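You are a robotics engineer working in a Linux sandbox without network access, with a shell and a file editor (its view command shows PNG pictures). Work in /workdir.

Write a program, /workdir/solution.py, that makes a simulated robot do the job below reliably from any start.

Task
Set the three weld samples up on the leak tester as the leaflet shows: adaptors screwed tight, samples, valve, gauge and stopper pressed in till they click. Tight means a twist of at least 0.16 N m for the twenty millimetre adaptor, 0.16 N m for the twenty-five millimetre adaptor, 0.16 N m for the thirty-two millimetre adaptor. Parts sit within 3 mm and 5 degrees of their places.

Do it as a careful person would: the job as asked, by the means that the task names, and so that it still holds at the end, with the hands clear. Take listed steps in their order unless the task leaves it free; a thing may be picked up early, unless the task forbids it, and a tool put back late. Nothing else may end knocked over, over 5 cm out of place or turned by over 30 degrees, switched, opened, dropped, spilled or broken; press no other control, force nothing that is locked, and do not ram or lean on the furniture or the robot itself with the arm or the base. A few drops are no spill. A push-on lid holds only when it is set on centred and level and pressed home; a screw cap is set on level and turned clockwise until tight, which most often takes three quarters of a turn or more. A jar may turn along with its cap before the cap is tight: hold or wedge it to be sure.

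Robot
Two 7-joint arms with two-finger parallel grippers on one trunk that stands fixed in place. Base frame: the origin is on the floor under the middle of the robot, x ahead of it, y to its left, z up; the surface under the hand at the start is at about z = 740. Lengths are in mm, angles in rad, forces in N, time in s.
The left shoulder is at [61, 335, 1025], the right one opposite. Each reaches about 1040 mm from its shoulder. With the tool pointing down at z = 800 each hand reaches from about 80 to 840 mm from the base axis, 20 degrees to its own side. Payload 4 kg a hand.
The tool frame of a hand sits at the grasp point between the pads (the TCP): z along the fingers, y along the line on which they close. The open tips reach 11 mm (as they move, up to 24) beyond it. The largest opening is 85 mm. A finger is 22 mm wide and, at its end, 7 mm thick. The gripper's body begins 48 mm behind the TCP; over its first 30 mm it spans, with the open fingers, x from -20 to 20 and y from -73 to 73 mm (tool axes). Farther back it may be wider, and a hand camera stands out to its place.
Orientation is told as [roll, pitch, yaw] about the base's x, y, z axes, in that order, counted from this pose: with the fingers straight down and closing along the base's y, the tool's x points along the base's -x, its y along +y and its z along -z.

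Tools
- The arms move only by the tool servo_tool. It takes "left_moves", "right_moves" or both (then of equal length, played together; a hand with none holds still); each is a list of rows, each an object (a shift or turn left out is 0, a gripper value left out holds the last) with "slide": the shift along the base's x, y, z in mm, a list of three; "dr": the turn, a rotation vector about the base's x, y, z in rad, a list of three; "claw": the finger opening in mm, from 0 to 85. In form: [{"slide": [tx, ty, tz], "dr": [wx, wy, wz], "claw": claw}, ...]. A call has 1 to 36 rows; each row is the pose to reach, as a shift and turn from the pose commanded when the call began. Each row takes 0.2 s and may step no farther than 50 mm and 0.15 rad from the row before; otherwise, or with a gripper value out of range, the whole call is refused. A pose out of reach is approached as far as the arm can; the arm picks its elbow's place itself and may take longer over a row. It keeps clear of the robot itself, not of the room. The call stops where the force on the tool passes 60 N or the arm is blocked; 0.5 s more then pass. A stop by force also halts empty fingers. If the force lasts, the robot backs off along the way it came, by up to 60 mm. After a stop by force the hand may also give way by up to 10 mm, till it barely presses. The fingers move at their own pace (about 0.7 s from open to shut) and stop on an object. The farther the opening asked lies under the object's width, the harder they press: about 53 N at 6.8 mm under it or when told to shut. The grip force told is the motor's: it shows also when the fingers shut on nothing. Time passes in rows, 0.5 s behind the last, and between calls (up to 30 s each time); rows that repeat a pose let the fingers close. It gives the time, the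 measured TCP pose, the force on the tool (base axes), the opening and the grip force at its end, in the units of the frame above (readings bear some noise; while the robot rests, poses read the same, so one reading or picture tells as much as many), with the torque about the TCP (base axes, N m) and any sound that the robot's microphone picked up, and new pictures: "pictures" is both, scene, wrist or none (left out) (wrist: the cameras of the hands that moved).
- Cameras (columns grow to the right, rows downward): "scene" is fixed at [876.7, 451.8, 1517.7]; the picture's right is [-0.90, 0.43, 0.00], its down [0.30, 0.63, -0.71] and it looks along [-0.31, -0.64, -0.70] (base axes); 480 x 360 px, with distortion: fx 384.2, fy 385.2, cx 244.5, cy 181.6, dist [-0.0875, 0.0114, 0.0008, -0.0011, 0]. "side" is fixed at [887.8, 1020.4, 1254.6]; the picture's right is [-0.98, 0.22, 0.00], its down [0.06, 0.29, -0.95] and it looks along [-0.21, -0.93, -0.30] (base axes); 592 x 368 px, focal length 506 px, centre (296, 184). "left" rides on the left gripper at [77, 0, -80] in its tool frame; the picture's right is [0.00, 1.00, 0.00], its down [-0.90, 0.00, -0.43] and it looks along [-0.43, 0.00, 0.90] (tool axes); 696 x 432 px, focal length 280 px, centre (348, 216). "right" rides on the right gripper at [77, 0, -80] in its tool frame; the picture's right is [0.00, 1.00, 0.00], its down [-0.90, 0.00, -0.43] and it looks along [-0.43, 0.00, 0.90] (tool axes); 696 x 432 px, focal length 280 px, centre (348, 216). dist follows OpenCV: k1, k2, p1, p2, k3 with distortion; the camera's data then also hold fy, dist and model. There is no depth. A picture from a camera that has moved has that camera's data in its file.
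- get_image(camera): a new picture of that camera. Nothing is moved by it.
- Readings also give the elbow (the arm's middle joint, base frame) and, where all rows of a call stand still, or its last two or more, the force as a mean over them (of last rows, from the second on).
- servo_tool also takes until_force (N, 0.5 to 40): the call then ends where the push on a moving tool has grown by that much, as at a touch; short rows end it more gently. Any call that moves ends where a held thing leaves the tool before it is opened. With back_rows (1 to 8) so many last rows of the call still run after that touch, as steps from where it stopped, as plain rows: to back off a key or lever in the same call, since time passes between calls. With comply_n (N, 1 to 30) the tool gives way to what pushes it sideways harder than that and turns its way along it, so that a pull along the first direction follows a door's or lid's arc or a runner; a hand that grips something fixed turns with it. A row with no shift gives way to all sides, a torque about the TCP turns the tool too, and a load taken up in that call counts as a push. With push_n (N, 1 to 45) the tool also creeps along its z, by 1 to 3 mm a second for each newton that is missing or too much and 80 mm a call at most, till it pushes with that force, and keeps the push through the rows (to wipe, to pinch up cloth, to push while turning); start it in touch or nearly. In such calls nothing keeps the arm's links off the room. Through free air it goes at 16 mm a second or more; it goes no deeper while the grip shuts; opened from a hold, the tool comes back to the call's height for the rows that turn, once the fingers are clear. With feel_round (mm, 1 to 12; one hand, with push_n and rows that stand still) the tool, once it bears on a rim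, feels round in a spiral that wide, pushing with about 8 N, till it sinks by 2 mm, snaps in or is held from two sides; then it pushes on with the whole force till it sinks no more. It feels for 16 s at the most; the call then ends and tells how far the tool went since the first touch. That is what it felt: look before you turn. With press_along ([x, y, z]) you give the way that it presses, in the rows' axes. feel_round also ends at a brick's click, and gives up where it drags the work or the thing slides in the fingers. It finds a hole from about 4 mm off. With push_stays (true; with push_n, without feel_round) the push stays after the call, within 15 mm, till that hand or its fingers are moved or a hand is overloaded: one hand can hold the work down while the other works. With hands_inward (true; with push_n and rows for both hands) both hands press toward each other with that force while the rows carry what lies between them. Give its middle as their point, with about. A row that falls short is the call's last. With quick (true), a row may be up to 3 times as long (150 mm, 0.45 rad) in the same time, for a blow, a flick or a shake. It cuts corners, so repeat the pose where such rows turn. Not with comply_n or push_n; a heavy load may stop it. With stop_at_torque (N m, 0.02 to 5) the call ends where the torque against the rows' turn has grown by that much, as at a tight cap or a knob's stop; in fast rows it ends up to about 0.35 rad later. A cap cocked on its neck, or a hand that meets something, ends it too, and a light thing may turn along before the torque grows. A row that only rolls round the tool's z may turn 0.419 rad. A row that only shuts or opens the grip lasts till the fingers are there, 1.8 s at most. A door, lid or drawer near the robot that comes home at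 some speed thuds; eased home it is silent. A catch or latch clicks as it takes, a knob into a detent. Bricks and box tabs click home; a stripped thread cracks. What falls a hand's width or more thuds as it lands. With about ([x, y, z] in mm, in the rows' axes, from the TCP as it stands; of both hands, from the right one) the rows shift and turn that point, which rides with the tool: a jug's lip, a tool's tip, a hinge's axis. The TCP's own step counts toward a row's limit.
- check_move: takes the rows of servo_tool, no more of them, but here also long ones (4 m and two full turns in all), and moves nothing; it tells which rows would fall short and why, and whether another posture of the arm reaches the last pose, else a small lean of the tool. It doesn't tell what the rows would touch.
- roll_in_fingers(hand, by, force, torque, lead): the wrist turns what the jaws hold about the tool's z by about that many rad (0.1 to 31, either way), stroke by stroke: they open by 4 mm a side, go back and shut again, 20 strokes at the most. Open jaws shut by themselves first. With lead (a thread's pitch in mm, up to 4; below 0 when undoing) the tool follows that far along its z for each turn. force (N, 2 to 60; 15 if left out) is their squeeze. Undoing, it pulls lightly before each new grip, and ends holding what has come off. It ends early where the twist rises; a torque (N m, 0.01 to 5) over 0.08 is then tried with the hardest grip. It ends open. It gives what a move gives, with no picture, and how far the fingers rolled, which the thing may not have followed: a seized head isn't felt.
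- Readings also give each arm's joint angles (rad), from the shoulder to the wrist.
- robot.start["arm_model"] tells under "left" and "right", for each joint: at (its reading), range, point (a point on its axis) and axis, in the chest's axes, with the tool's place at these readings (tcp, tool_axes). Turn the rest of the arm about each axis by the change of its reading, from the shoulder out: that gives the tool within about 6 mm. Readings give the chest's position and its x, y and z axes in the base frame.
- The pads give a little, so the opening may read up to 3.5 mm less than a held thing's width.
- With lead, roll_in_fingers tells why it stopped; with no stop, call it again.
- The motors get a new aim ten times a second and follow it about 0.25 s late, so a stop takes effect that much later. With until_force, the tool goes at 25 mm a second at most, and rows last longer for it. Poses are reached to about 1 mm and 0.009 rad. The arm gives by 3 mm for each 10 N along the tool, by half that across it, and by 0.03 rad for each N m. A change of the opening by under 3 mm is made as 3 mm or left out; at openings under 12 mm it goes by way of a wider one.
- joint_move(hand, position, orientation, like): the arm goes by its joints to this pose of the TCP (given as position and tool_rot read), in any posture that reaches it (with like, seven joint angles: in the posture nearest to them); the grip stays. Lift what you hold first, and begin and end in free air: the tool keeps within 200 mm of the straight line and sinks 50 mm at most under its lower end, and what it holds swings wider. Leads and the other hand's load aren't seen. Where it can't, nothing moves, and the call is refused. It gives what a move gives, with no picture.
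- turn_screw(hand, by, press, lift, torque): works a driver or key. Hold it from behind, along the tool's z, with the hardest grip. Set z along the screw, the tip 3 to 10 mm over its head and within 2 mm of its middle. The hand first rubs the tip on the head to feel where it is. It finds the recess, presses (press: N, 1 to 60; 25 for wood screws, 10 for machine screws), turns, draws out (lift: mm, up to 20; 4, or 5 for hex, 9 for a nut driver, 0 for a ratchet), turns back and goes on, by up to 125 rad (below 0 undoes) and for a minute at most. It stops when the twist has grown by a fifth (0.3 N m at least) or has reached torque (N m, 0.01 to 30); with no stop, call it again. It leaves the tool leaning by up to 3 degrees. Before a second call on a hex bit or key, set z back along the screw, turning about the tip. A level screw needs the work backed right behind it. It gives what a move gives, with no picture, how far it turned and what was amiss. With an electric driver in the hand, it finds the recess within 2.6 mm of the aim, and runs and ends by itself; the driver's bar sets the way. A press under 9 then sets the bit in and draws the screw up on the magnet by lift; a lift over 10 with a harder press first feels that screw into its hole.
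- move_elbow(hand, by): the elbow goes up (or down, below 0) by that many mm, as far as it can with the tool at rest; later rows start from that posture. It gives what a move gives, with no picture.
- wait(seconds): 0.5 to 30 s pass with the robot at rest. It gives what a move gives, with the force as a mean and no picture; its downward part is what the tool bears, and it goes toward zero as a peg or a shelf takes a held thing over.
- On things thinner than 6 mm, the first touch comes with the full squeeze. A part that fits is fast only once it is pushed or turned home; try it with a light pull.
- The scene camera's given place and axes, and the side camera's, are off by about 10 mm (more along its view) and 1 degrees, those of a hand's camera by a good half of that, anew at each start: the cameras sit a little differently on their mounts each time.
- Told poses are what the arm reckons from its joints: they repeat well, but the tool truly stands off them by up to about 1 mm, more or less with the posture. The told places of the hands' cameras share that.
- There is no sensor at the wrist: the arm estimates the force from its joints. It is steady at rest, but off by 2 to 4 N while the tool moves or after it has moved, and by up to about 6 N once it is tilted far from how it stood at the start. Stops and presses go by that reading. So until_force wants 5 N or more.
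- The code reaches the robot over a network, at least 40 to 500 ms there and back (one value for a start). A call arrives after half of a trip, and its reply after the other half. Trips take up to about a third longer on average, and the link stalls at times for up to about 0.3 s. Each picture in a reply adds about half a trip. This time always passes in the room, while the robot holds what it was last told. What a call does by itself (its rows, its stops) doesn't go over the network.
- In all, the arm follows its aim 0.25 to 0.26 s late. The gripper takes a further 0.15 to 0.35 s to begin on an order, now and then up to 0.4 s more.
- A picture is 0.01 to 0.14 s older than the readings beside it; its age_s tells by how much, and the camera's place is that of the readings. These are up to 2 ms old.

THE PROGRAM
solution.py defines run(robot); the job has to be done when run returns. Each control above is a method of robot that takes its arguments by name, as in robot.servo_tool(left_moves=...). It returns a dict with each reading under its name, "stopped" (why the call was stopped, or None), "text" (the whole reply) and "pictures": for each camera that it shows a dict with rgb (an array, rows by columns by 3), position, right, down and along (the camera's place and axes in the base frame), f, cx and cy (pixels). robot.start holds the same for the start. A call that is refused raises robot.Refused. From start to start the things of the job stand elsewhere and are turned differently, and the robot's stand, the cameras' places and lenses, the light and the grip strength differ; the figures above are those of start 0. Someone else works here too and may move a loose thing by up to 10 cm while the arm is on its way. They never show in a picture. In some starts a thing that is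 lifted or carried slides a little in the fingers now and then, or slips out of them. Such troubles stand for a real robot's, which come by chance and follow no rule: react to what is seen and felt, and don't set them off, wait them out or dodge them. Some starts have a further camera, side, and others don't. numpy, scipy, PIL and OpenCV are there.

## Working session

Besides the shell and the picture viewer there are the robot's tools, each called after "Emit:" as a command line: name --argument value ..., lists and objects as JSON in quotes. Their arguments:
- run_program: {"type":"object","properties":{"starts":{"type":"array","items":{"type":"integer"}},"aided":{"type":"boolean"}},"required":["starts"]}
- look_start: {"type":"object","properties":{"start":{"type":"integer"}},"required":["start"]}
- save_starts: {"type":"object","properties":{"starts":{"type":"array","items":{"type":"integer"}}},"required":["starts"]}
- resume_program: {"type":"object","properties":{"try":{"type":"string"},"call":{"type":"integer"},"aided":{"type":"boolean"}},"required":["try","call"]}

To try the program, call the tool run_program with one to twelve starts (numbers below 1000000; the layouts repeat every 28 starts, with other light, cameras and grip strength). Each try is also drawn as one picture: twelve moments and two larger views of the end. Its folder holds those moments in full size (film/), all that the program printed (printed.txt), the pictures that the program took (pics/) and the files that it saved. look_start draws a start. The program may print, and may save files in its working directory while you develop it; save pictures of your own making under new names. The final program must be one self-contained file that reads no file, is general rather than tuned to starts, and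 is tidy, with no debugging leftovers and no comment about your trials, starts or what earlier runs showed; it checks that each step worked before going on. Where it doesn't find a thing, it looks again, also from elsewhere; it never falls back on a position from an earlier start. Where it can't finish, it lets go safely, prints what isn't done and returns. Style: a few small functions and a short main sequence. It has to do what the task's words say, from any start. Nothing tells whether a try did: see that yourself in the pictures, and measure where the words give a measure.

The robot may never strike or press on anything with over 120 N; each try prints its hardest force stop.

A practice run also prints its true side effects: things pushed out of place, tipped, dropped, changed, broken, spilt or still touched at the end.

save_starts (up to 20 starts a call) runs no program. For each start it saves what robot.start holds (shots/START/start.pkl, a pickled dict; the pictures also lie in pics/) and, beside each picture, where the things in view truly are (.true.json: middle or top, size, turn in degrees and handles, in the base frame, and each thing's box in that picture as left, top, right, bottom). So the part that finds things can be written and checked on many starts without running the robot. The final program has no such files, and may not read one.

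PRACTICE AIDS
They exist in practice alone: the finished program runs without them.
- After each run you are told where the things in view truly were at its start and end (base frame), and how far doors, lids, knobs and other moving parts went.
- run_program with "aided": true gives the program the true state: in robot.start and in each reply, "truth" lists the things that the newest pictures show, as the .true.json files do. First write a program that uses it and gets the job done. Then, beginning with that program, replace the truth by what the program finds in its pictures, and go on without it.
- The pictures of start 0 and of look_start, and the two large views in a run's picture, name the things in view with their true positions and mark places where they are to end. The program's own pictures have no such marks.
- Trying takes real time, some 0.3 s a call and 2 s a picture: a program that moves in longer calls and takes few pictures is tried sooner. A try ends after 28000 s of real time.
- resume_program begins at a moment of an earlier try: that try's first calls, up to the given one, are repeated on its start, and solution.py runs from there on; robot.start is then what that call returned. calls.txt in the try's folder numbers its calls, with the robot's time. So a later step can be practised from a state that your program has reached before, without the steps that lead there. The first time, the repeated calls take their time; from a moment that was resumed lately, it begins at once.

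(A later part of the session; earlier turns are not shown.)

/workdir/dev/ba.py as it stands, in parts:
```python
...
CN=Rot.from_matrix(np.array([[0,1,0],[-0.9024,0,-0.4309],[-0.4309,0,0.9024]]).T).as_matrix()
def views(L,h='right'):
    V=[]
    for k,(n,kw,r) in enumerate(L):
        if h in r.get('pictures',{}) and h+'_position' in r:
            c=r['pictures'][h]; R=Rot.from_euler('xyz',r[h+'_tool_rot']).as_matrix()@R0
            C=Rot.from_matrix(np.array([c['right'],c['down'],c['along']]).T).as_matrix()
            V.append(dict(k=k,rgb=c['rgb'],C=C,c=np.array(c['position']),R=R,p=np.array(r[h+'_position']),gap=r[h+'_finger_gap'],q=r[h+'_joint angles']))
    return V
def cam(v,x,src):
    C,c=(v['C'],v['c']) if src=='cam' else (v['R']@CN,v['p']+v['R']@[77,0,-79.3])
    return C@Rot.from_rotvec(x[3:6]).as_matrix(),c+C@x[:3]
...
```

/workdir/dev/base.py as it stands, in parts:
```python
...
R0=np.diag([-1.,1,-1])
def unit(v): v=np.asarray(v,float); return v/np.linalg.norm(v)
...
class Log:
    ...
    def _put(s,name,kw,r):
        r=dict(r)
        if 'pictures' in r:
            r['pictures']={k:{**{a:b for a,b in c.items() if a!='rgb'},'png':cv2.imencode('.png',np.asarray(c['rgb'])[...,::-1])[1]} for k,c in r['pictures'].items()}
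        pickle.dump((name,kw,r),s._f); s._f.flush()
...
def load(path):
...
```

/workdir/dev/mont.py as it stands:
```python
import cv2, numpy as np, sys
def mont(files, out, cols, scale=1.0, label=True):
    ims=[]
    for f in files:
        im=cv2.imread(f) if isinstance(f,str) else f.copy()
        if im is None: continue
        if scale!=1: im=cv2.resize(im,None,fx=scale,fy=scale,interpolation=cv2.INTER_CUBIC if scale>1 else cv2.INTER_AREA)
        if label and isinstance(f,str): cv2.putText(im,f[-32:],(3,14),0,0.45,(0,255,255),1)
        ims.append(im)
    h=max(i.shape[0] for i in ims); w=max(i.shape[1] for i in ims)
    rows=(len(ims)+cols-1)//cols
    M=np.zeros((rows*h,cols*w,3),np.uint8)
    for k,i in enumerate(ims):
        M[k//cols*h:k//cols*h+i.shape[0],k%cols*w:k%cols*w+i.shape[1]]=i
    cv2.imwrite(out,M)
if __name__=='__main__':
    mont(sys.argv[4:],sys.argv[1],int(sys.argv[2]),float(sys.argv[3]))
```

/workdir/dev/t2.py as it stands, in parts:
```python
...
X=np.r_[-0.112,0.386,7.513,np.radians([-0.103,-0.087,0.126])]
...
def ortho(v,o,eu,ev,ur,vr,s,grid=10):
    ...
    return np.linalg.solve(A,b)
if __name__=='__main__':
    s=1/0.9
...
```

```bash
cd /workdir; R=$(ls -d runs/* | tail -1); echo $R; python3 dev/mont.py dev/m.png 3 0.9 $(ls $R/pics/*.png | grep -v 000_ | head -15)
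```

```text
runs/009_start0
```

View /workdir/dev/m.png

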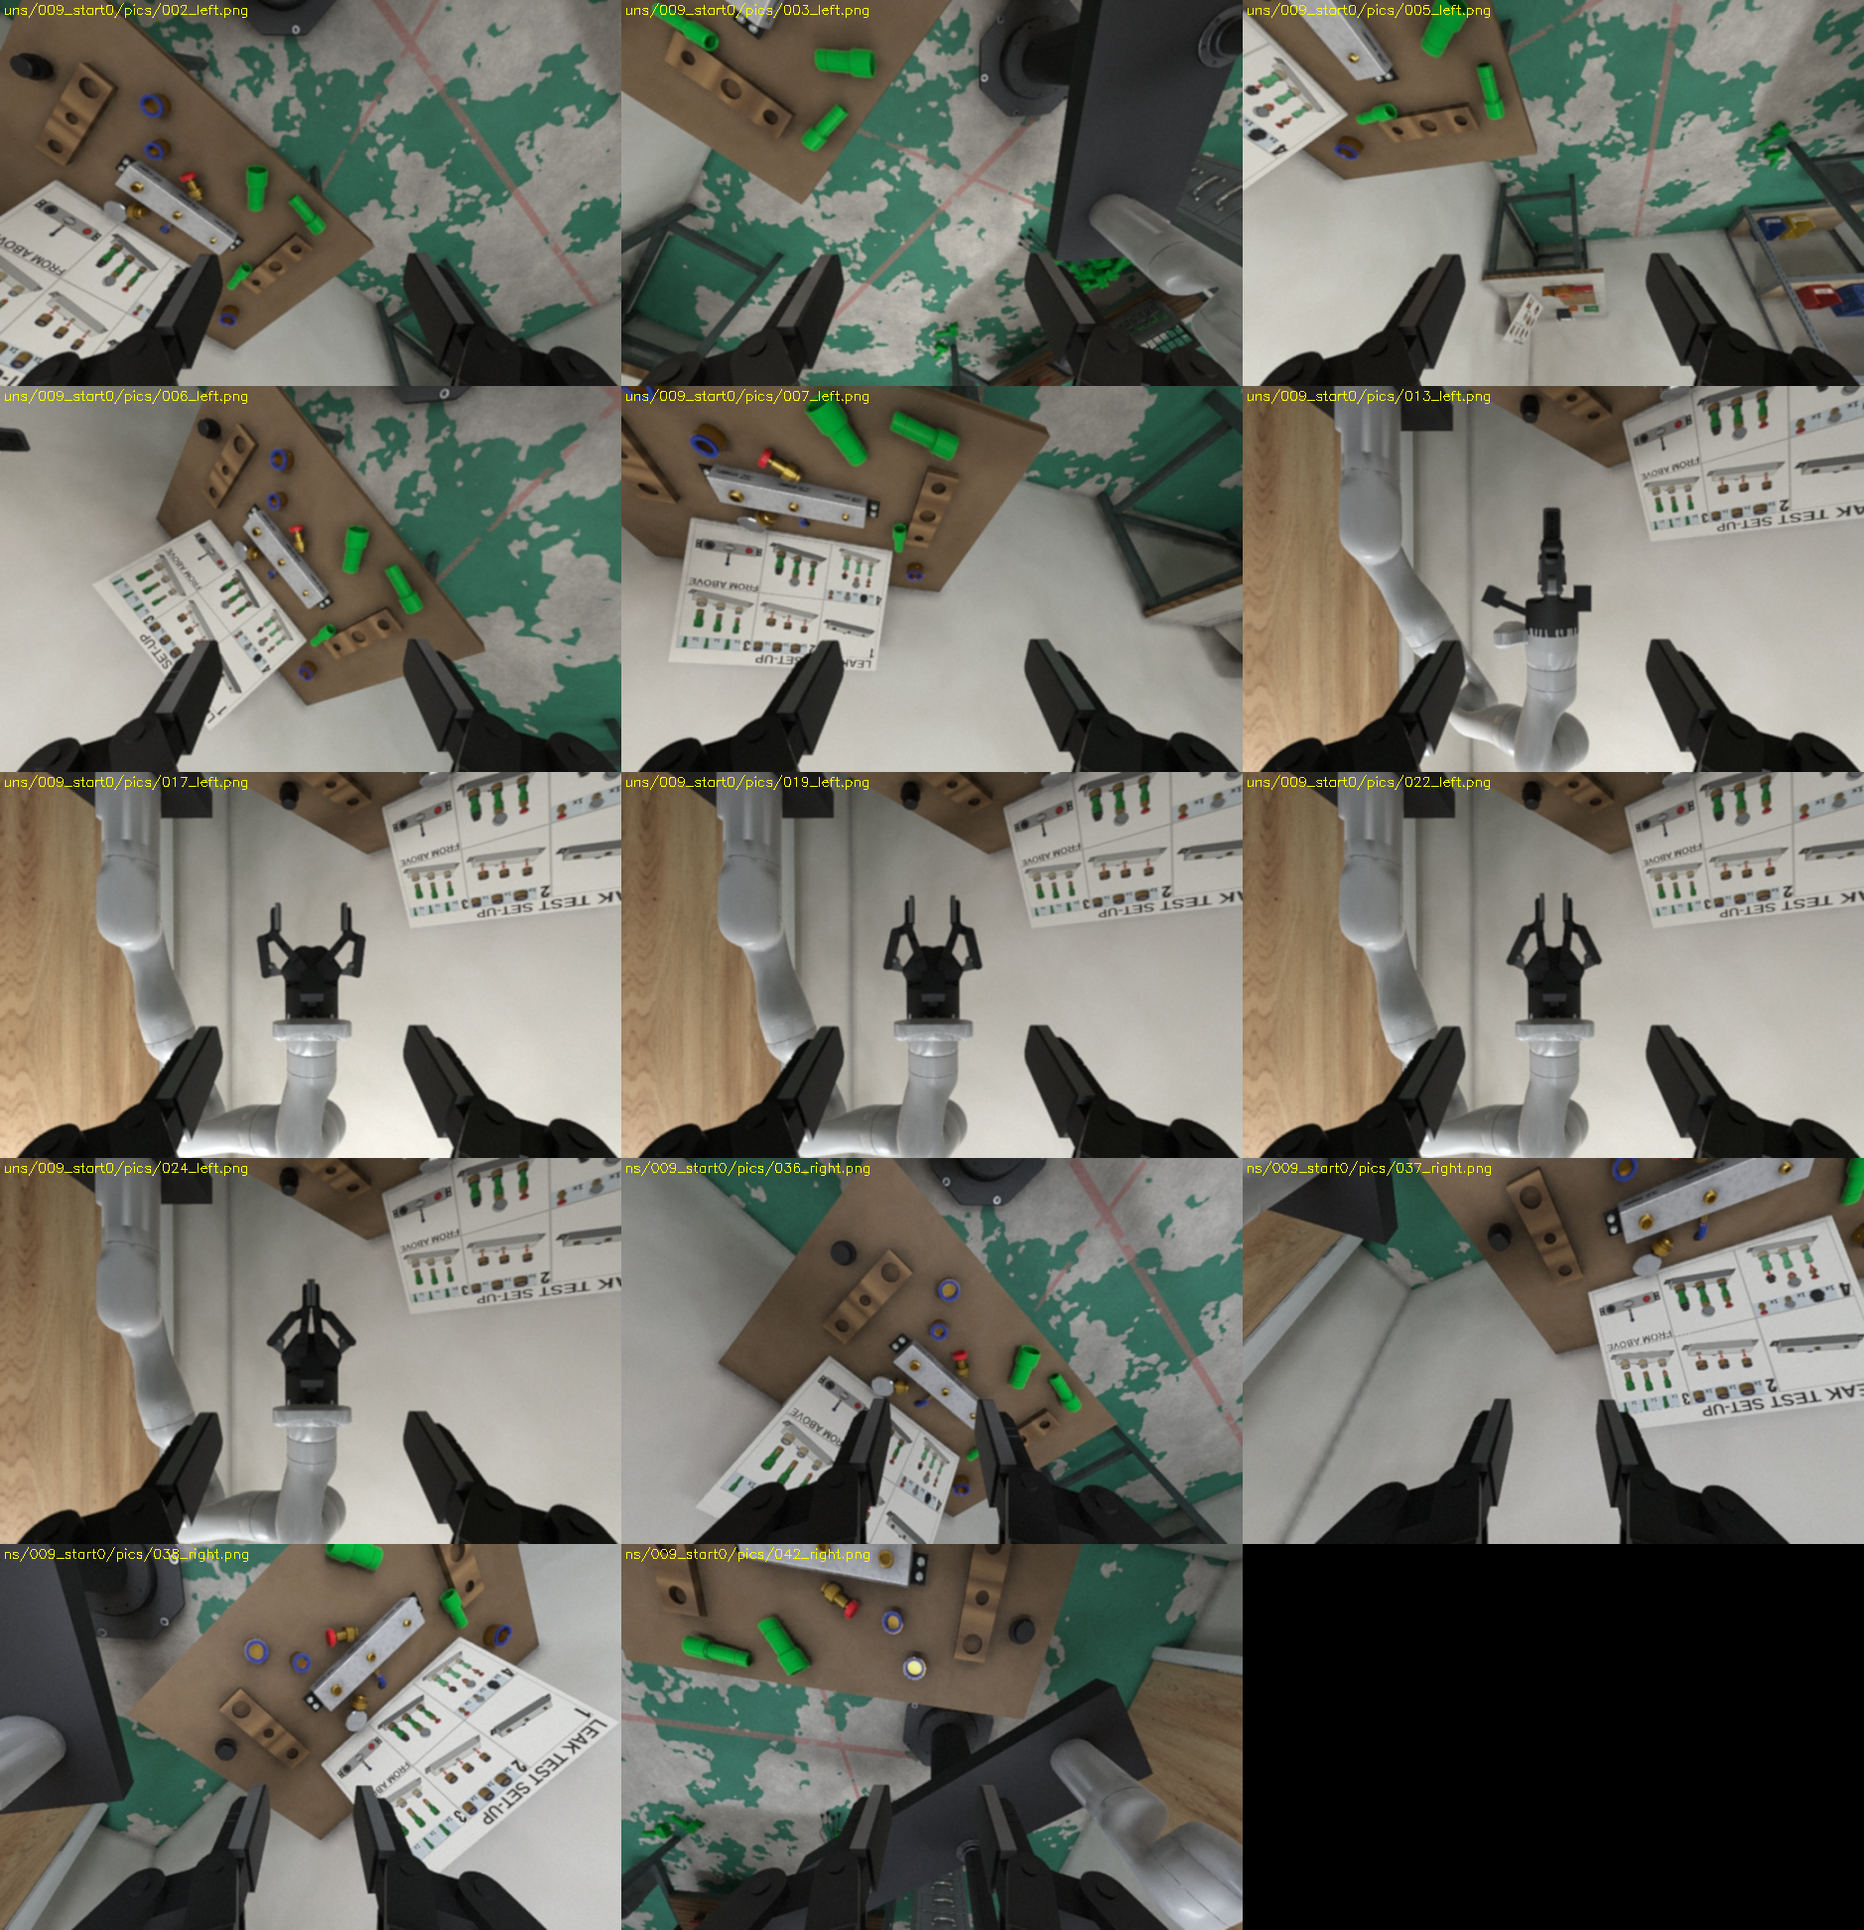

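```bash
cd /workdir; cat >> dev/ba.py <<'E'
def sift_cal(V):
    sift=cv2.SIFT_create(contrastThreshold=0.02); bf=cv2.BFMatcher()
    mask=np.full((432,696),255,np.uint8); cv2.fillPoly(mask,[np.array([[0,380],[110,360],[190,255],[506,255],[586,360],[696,380],[696,432],[0,432]])],0)
    for v in V:
        kp,v['d']=sift.detectAndCompute(cv2.cvtColor(v['rgb'],cv2.COLOR_RGB2GRAY),mask); v['uv']=np.array([k.pt for k in kp])-0.25
    def rays(v,uv,x):
        C,c=cam(v,x,'cam'); d=np.c_[(uv+0.5-[348,216])/280.2,np.ones(len(uv))]; d/=np.linalg.norm(d,axis=1)[:,None]; return c,d@C.T
    def epi(a,b,ua,ub,x):
        ca,da=rays(a,ua,x); cb,db=rays(b,ub,x); t=unit(cb-ca); na=np.cross(t,da); nb=np.cross(t,db)
        return 280*(na*db).sum(1)/np.sqrt((na**2).sum(1)+(nb**2).sum(1))
    P=[]
    for i,a in enumerate(V):
        for b in V[i+1:]:
            if np.linalg.norm(a['c']-b['c'])<25 or a['d'] is None or b['d'] is None or len(b['d'])<3: continue
            m=[p[0] for p in bf.knnMatch(a['d'],b['d'],k=2) if p[0].distance<0.7*p[1].distance]
            if len(m)<8: continue
            ua=a['uv'][[k.queryIdx for k in m]]; ub=b['uv'][[k.trainIdx for k in m]]
            ok=abs(epi(a,b,ua,ub,np.zeros(6)))<15
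            if ok.sum()>=8: P.append((a,b,ua[ok],ub[ok]))
    x=np.zeros(6)
    for fs in (3,0.5):
        s=least_squares(lambda x:np.concatenate([epi(*p,x) for p in P]+[x/[20,20,20,.05,.05,.05]]),x,loss='cauchy',f_scale=fs,x_scale=[1,1,1,.003,.003,.003]); x=s.x
    return x,len(s.fun),np.median(abs(s.fun))
E
cat > dev/t3.py <<'E'
import sys; sys.path.insert(0,'dev')
import t2
from t2 import *; from mont import mont
L=load('runs/009_start0/log.pkl'); V=views(L,'left')
x,n,m=sift_cal(V[:7]); print(x,n,m); t2.X[:]=x
ims=[]
for v in V[6:11]:
    r=L[v['k']][2]; R=Rot.from_euler('xyz',r['right_tool_rot']).as_matrix()@R0
    eu=R[:,0] if v is V[6] else R[:,1]
    im=ortho(v,r['right_position'],eu,R[:,2],(-105,105),(-240,35),3,10); ims.append(im)
mont(ims,'dev/m.png',3)
E
python3 dev/t3.py
```

```text
[-2.245 -4.044 -0.26   0.003  0.01   0.004] 2264 0.13946575860026006
```

View /workdir/dev/m.png

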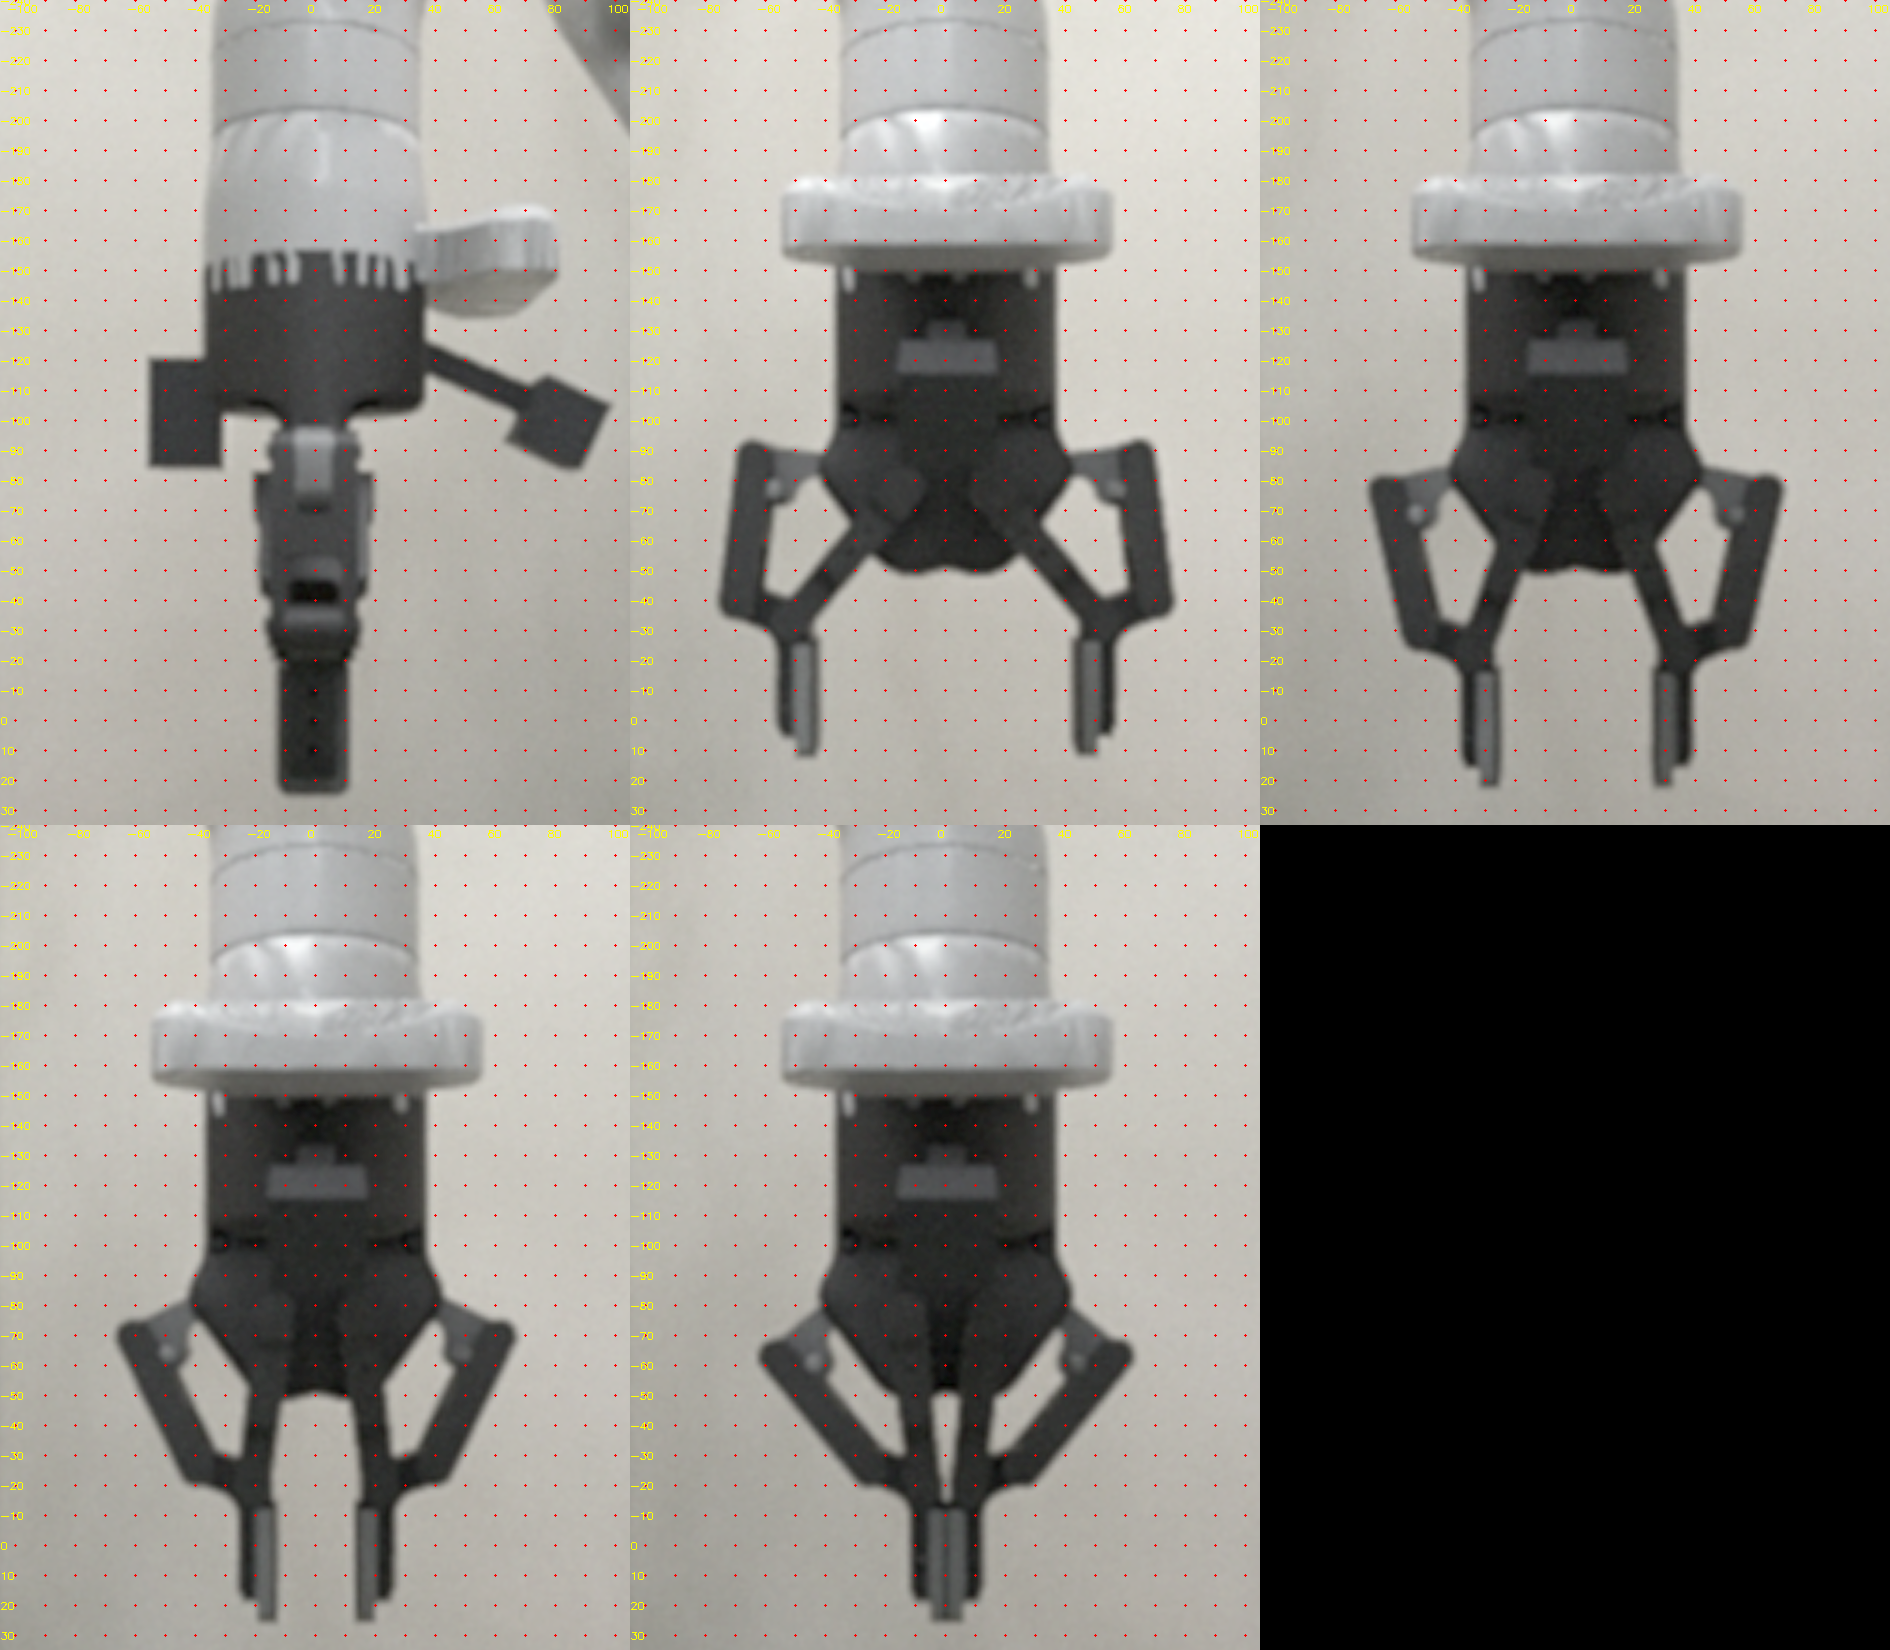

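```bash
cd /workdir; cat > dev/t5.py <<'E'
import sys,time,json,glob; sys.path.insert(0,'dev')
from base import *; from mont import mont
def proj(c,P):
    q=(P-np.array(c['position']))@np.array([c['right'],c['down'],c['along']]).T
    n=q[...,:2]/np.maximum(q[...,2:],1)
    if 'dist' in c:
        r2=np.minimum((n**2).sum(-1,keepdims=True),2); n=n*(1+c['dist'][0]*r2+c['dist'][1]*r2*r2)
    return (n*c['f']+[c['cx']-.5,c['cy']-.5]).astype(np.float32)
def find(cams):
    s=3; X,Y=np.meshgrid(np.arange(100,1100,s),np.arange(-800,1000,s),indexing='ij'); P=np.dstack([X,Y,X*0+772])
    u,v=np.meshgrid(np.arange(-48,49,s),np.arange(-144,145,s),indexing='ij')
    k=((abs(u)<28)&(abs(v)<125)&(np.hypot(u,abs(abs(v)-45)-45)>9)).astype(np.float32)
    k=cv2.GaussianBlur(k,(0,0),0.7)
    flats=[]
    for c in cams:
        uv=proj(c,P); flats.append(cv2.remap(np.log(c['rgb'][...,2].astype(np.float32)+40),uv[...,0],uv[...,1],cv2.INTER_LINEAR,borderMode=cv2.BORDER_REPLICATE))
    best=[]
    for yaw in np.arange(-90,90,3):
        K=np.zeros((105,105),np.float32); M=K.copy(); K[36:69,4:101]=k-k.mean(); M[36:69,4:101]=1/k.size
        A=cv2.getRotationMatrix2D((52,52),yaw,1); K=cv2.warpAffine(K,A,(105,105)); M=cv2.warpAffine(M,A,(105,105)); K-=M*K.sum()/M.sum()
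        sc=[]
        for f in flats:
            var=cv2.filter2D(f*f,-1,M)-cv2.filter2D(f,-1,M)**2
            sc.append(cv2.filter2D(f,-1,K)/np.sqrt((np.maximum(var,0)+0.01)*(K*K).sum()*k.size))
        tot=sum(np.maximum(cv2.dilate(a,np.ones((7,7))),0)**3+0.2*np.maximum(a,0)**3 for a in sc)
        i=np.unravel_index(tot.argmax(),tot.shape); best.append((tot[i],X[i],Y[i],yaw,[round(float(cv2.dilate(a,np.ones((7,7)))[i]),2) for a in sc]))
    b=max(best); sec=max(x for x in best if np.hypot(x[1]-b[1],x[2]-b[2])>100)
    return b,sec
if __name__=='__main__':
    ims=[]; out={}
    for i in range(28):
        S=pickle.load(open(f'shots/{i}/start.pkl','rb')); t=time.time()
        cams=[S['pictures'][k] for k in ('left','right','scene')]
        b,sec=find(cams); print(i,'%.2f'%b[0],int(b[1]),int(b[2]),int(b[3]),b[4],'second %.2f'%sec[0],'%.1fs'%(time.time()-t)); out[i]=b[1:4]
        a=np.radians(b[3]); eu=np.array([np.cos(a),np.sin(a),0]); ev=np.array([-np.sin(a),np.cos(a),0])
        u,v=np.meshgrid(np.arange(450,-400,-3.),np.arange(560,-560,-3.),indexing='ij'); P=np.array([b[1],b[2],740])+u[...,None]*eu+v[...,None]*ev
        uv=proj(cams[2],P); im=cv2.remap(cams[2]['rgb'][...,::-1].copy(),uv[...,0],uv[...,1],cv2.INTER_LINEAR)
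        im[::33,::3]=255; im[::3,20::33]=255; cv2.putText(im,str(i),(3,20),0,0.7,(0,255,255),2); ims.append(im)
    mont(ims,'dev/m.png',5); pickle.dump(out,open('dev/bench0.pkl','wb'))
E
python3 dev/t5.py
```

```text
0 1.07 631 -176 -42 [0.68, 0.67, 0.68] second 0.45 4.5s
1 0.73 652 -281 -42 [0.68, 0.42, 0.62] second 0.64 4.6s
2 1.50 619 -11 0 [0.79, 0.78, 0.73] second 0.30 4.5s
3 1.32 634 40 -42 [0.76, 0.51, 0.81] second 0.46 4.6s
4 1.68 619 -29 0 [0.79, 0.81, 0.77] second 0.25 4.5s
5 1.17 643 43 -42 [0.77, 0.62, 0.71] second 0.20 4.8s
6 1.88 520 -23 0 [0.84, 0.83, 0.77] second 0.24 4.7s
7 1.41 679 -5 -42 [0.75, 0.75, 0.81] second 0.38 4.5s
8 0.91 637 40 -42 [0.64, 0.83, 0.32] second 0.38 4.7s
9 1.56 427 418 0 [0.84, 0.72, 0.74] second 0.29 4.7s
10 1.80 469 28 0 [0.83, 0.88, 0.7] second 0.20 5.0s
11 1.31 634 31 -42 [0.68, 0.74, 0.76] second 0.27 4.7s
12 1.11 664 -59 -42 [0.66, 0.62, 0.78] second 0.36 4.7s
13 1.91 517 73 0 [0.82, 0.82, 0.83] second 0.32 4.4s
14 1.89 418 376 0 [0.87, 0.83, 0.8] second 0.37 4.6s
15 1.70 517 -17 0 [0.81, 0.83, 0.75] second 0.27 4.5s
16 1.33 511 322 0 [0.83, 0.79, 0.53] second 0.33 4.6s
17 1.43 421 526 0 [0.86, 0.67, 0.71] second 0.34 4.8s
18 1.24 664 7 -42 [0.5, 0.79, 0.76] second 0.43 4.8s
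19 1.52 568 430 0 [0.82, 0.74, 0.75] second 0.33 4.7s
20 1.24 520 -20 0 [0.82, 0.81, 0.41] second 0.23 4.8s
21 1.93 412 427 0 [0.87, 0.75, 0.82] second 0.32 4.9s
22 0.98 634 -164 -42 [0.37, 0.74, 0.74] second 0.43 4.9s
23 1.25 634 37 -42 [0.68, 0.61, 0.83] second 0.38 4.9s
24 1.80 472 379 0 [0.84, 0.79, 0.77] second 0.38 4.9s
25 1.21 670 76 -48 [0.67, 0.78, 0.66] second 0.46 4.6s
26 1.22 637 43 -48 [0.44, 0.74, 0.82] second 0.32 4.9s
27 1.46 472 370 0 [0.71, 0.83, 0.72] second 0.39 4.6s
```

View /workdir/dev/m.png

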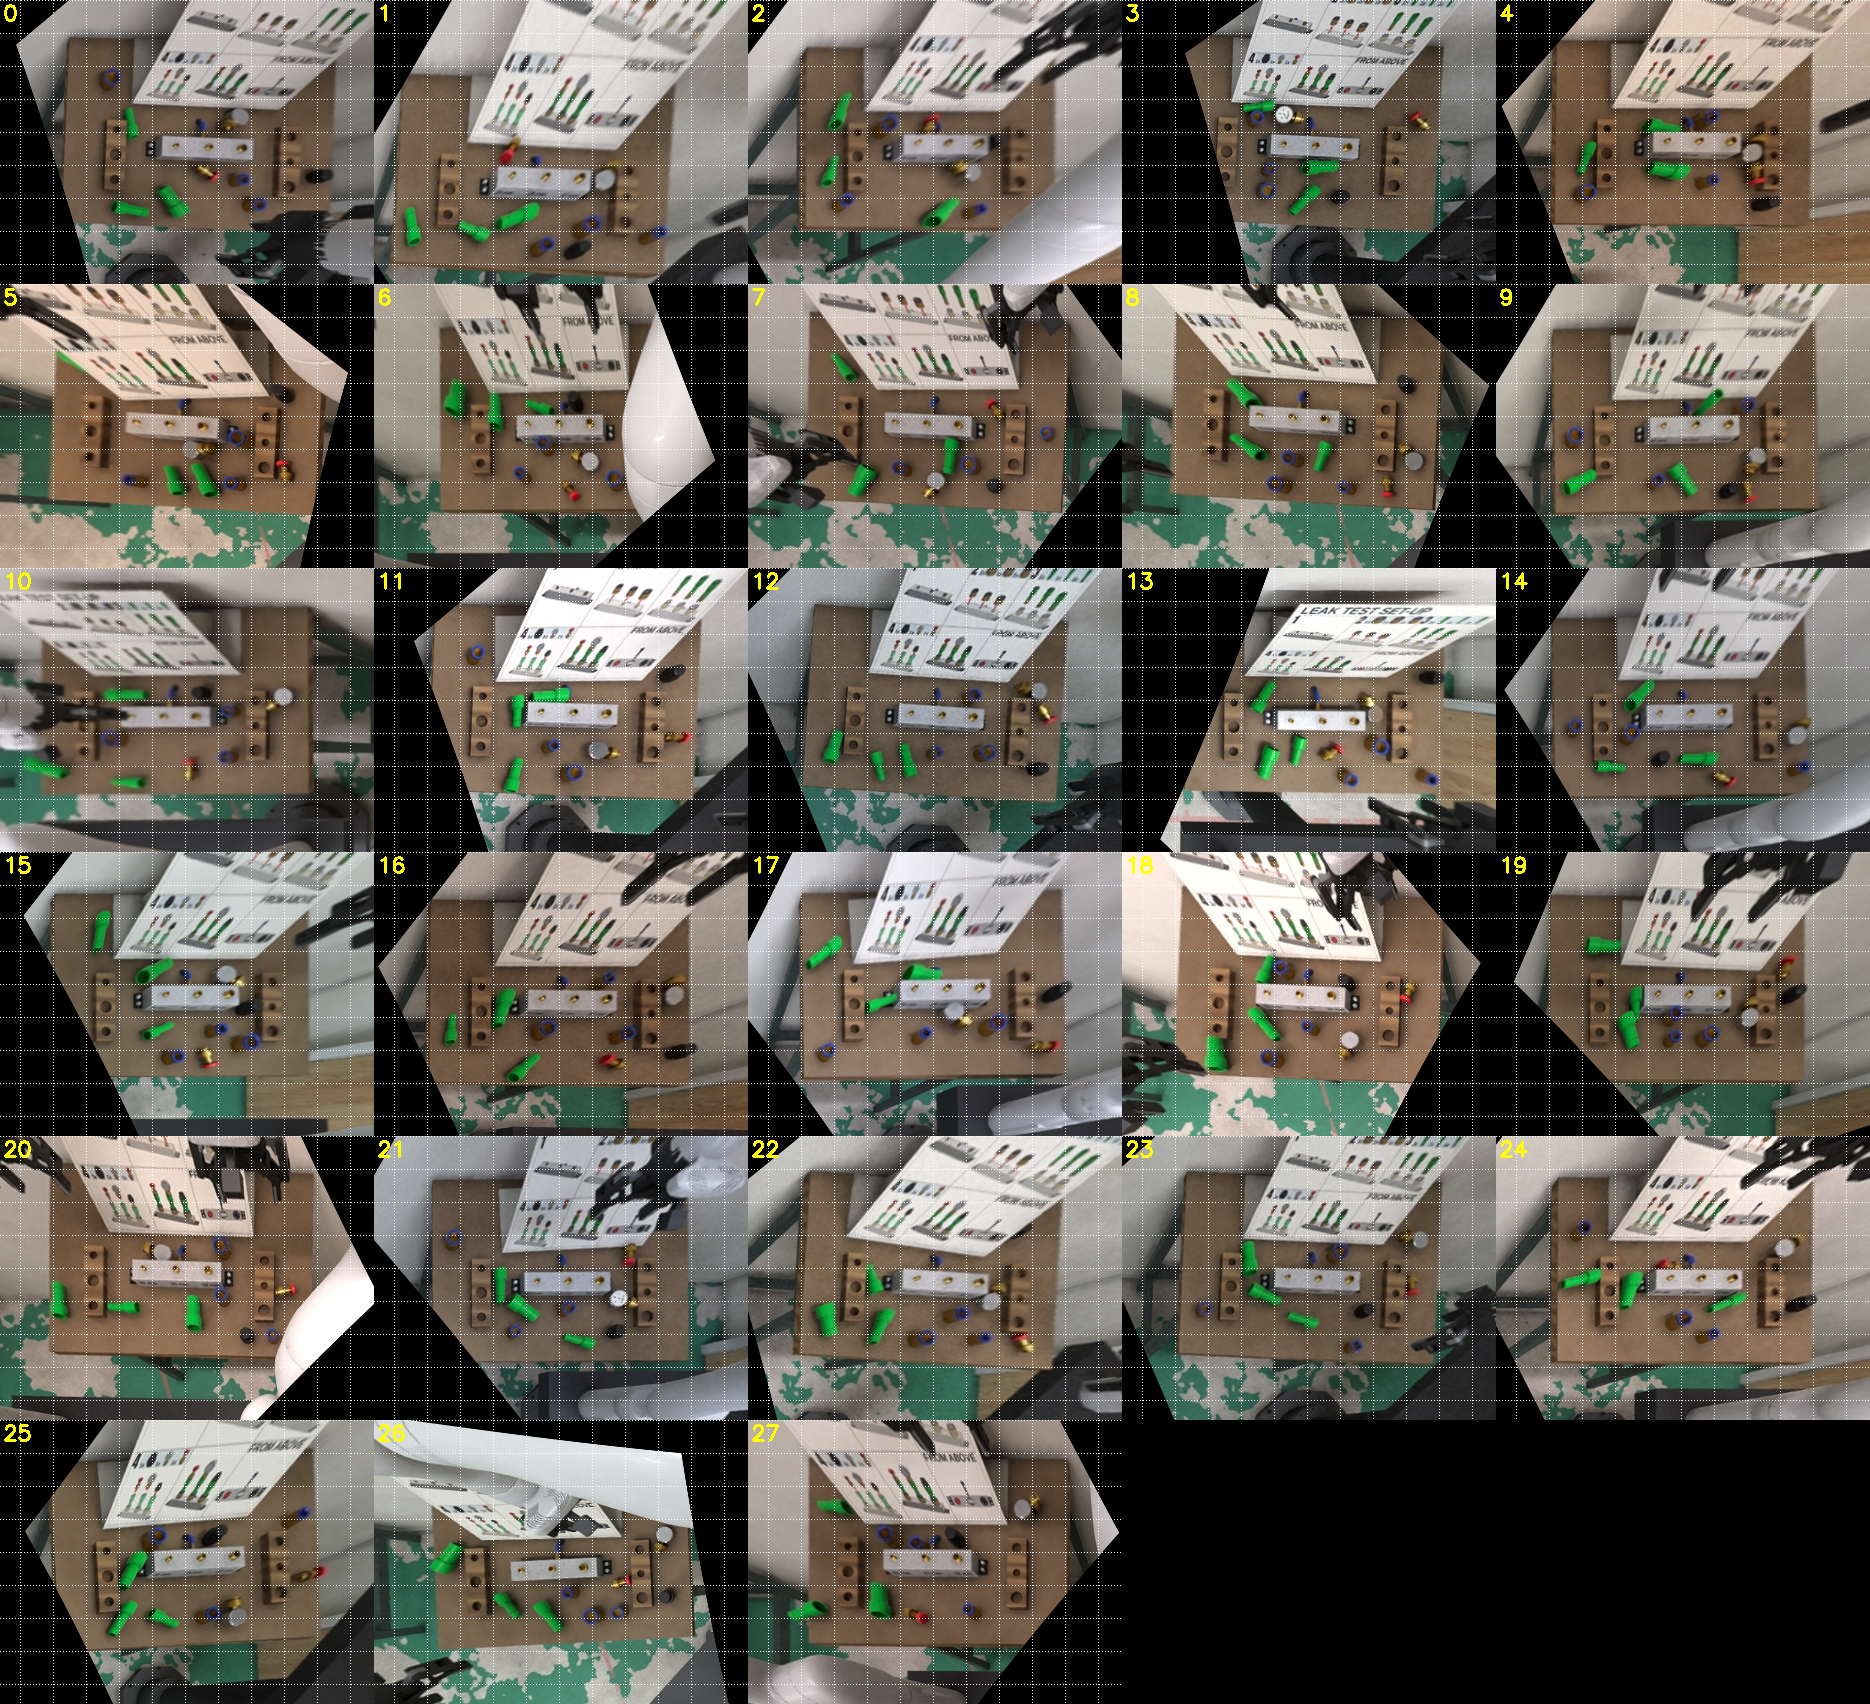

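```bash
cd /workdir; cat > dev/t3.py <<'E'
import sys; sys.path.insert(0,'dev')
import t2
from t2 import *; from mont import mont
ims=[]
def tip(g): return np.sqrt(57.15**2-(g/2-5.3)**2)-32.6
def show(v,x):
    t2.X[:]=x; g=v['gap']
    Rt=v['C']@CN.T; pt=v['c']-Rt@[77,0,-79.3]
    for sg in (-1,1):
        im=ortho(v,pt+Rt@[0,sg*g/2,tip(g)],Rt[:,0],Rt[:,2],(-20,20),(-45,10),11,5); 
        cv2.rectangle(im,(9*11,int(7.5*11)),(31*11,45*11),(0,255,0),1); ims.append(im)
x=X.copy()
show(V[23],x); show(V[27],x); show(V[77],x)
L2=load('runs/009_start0/log.pkl'); W=views(L2,'left'); x,n,m=sift_cal(W[:7]); show(W[6],x)
mont(ims,'dev/m.png',4)
E
python3 dev/t3.py
```

```text
(no output)
```

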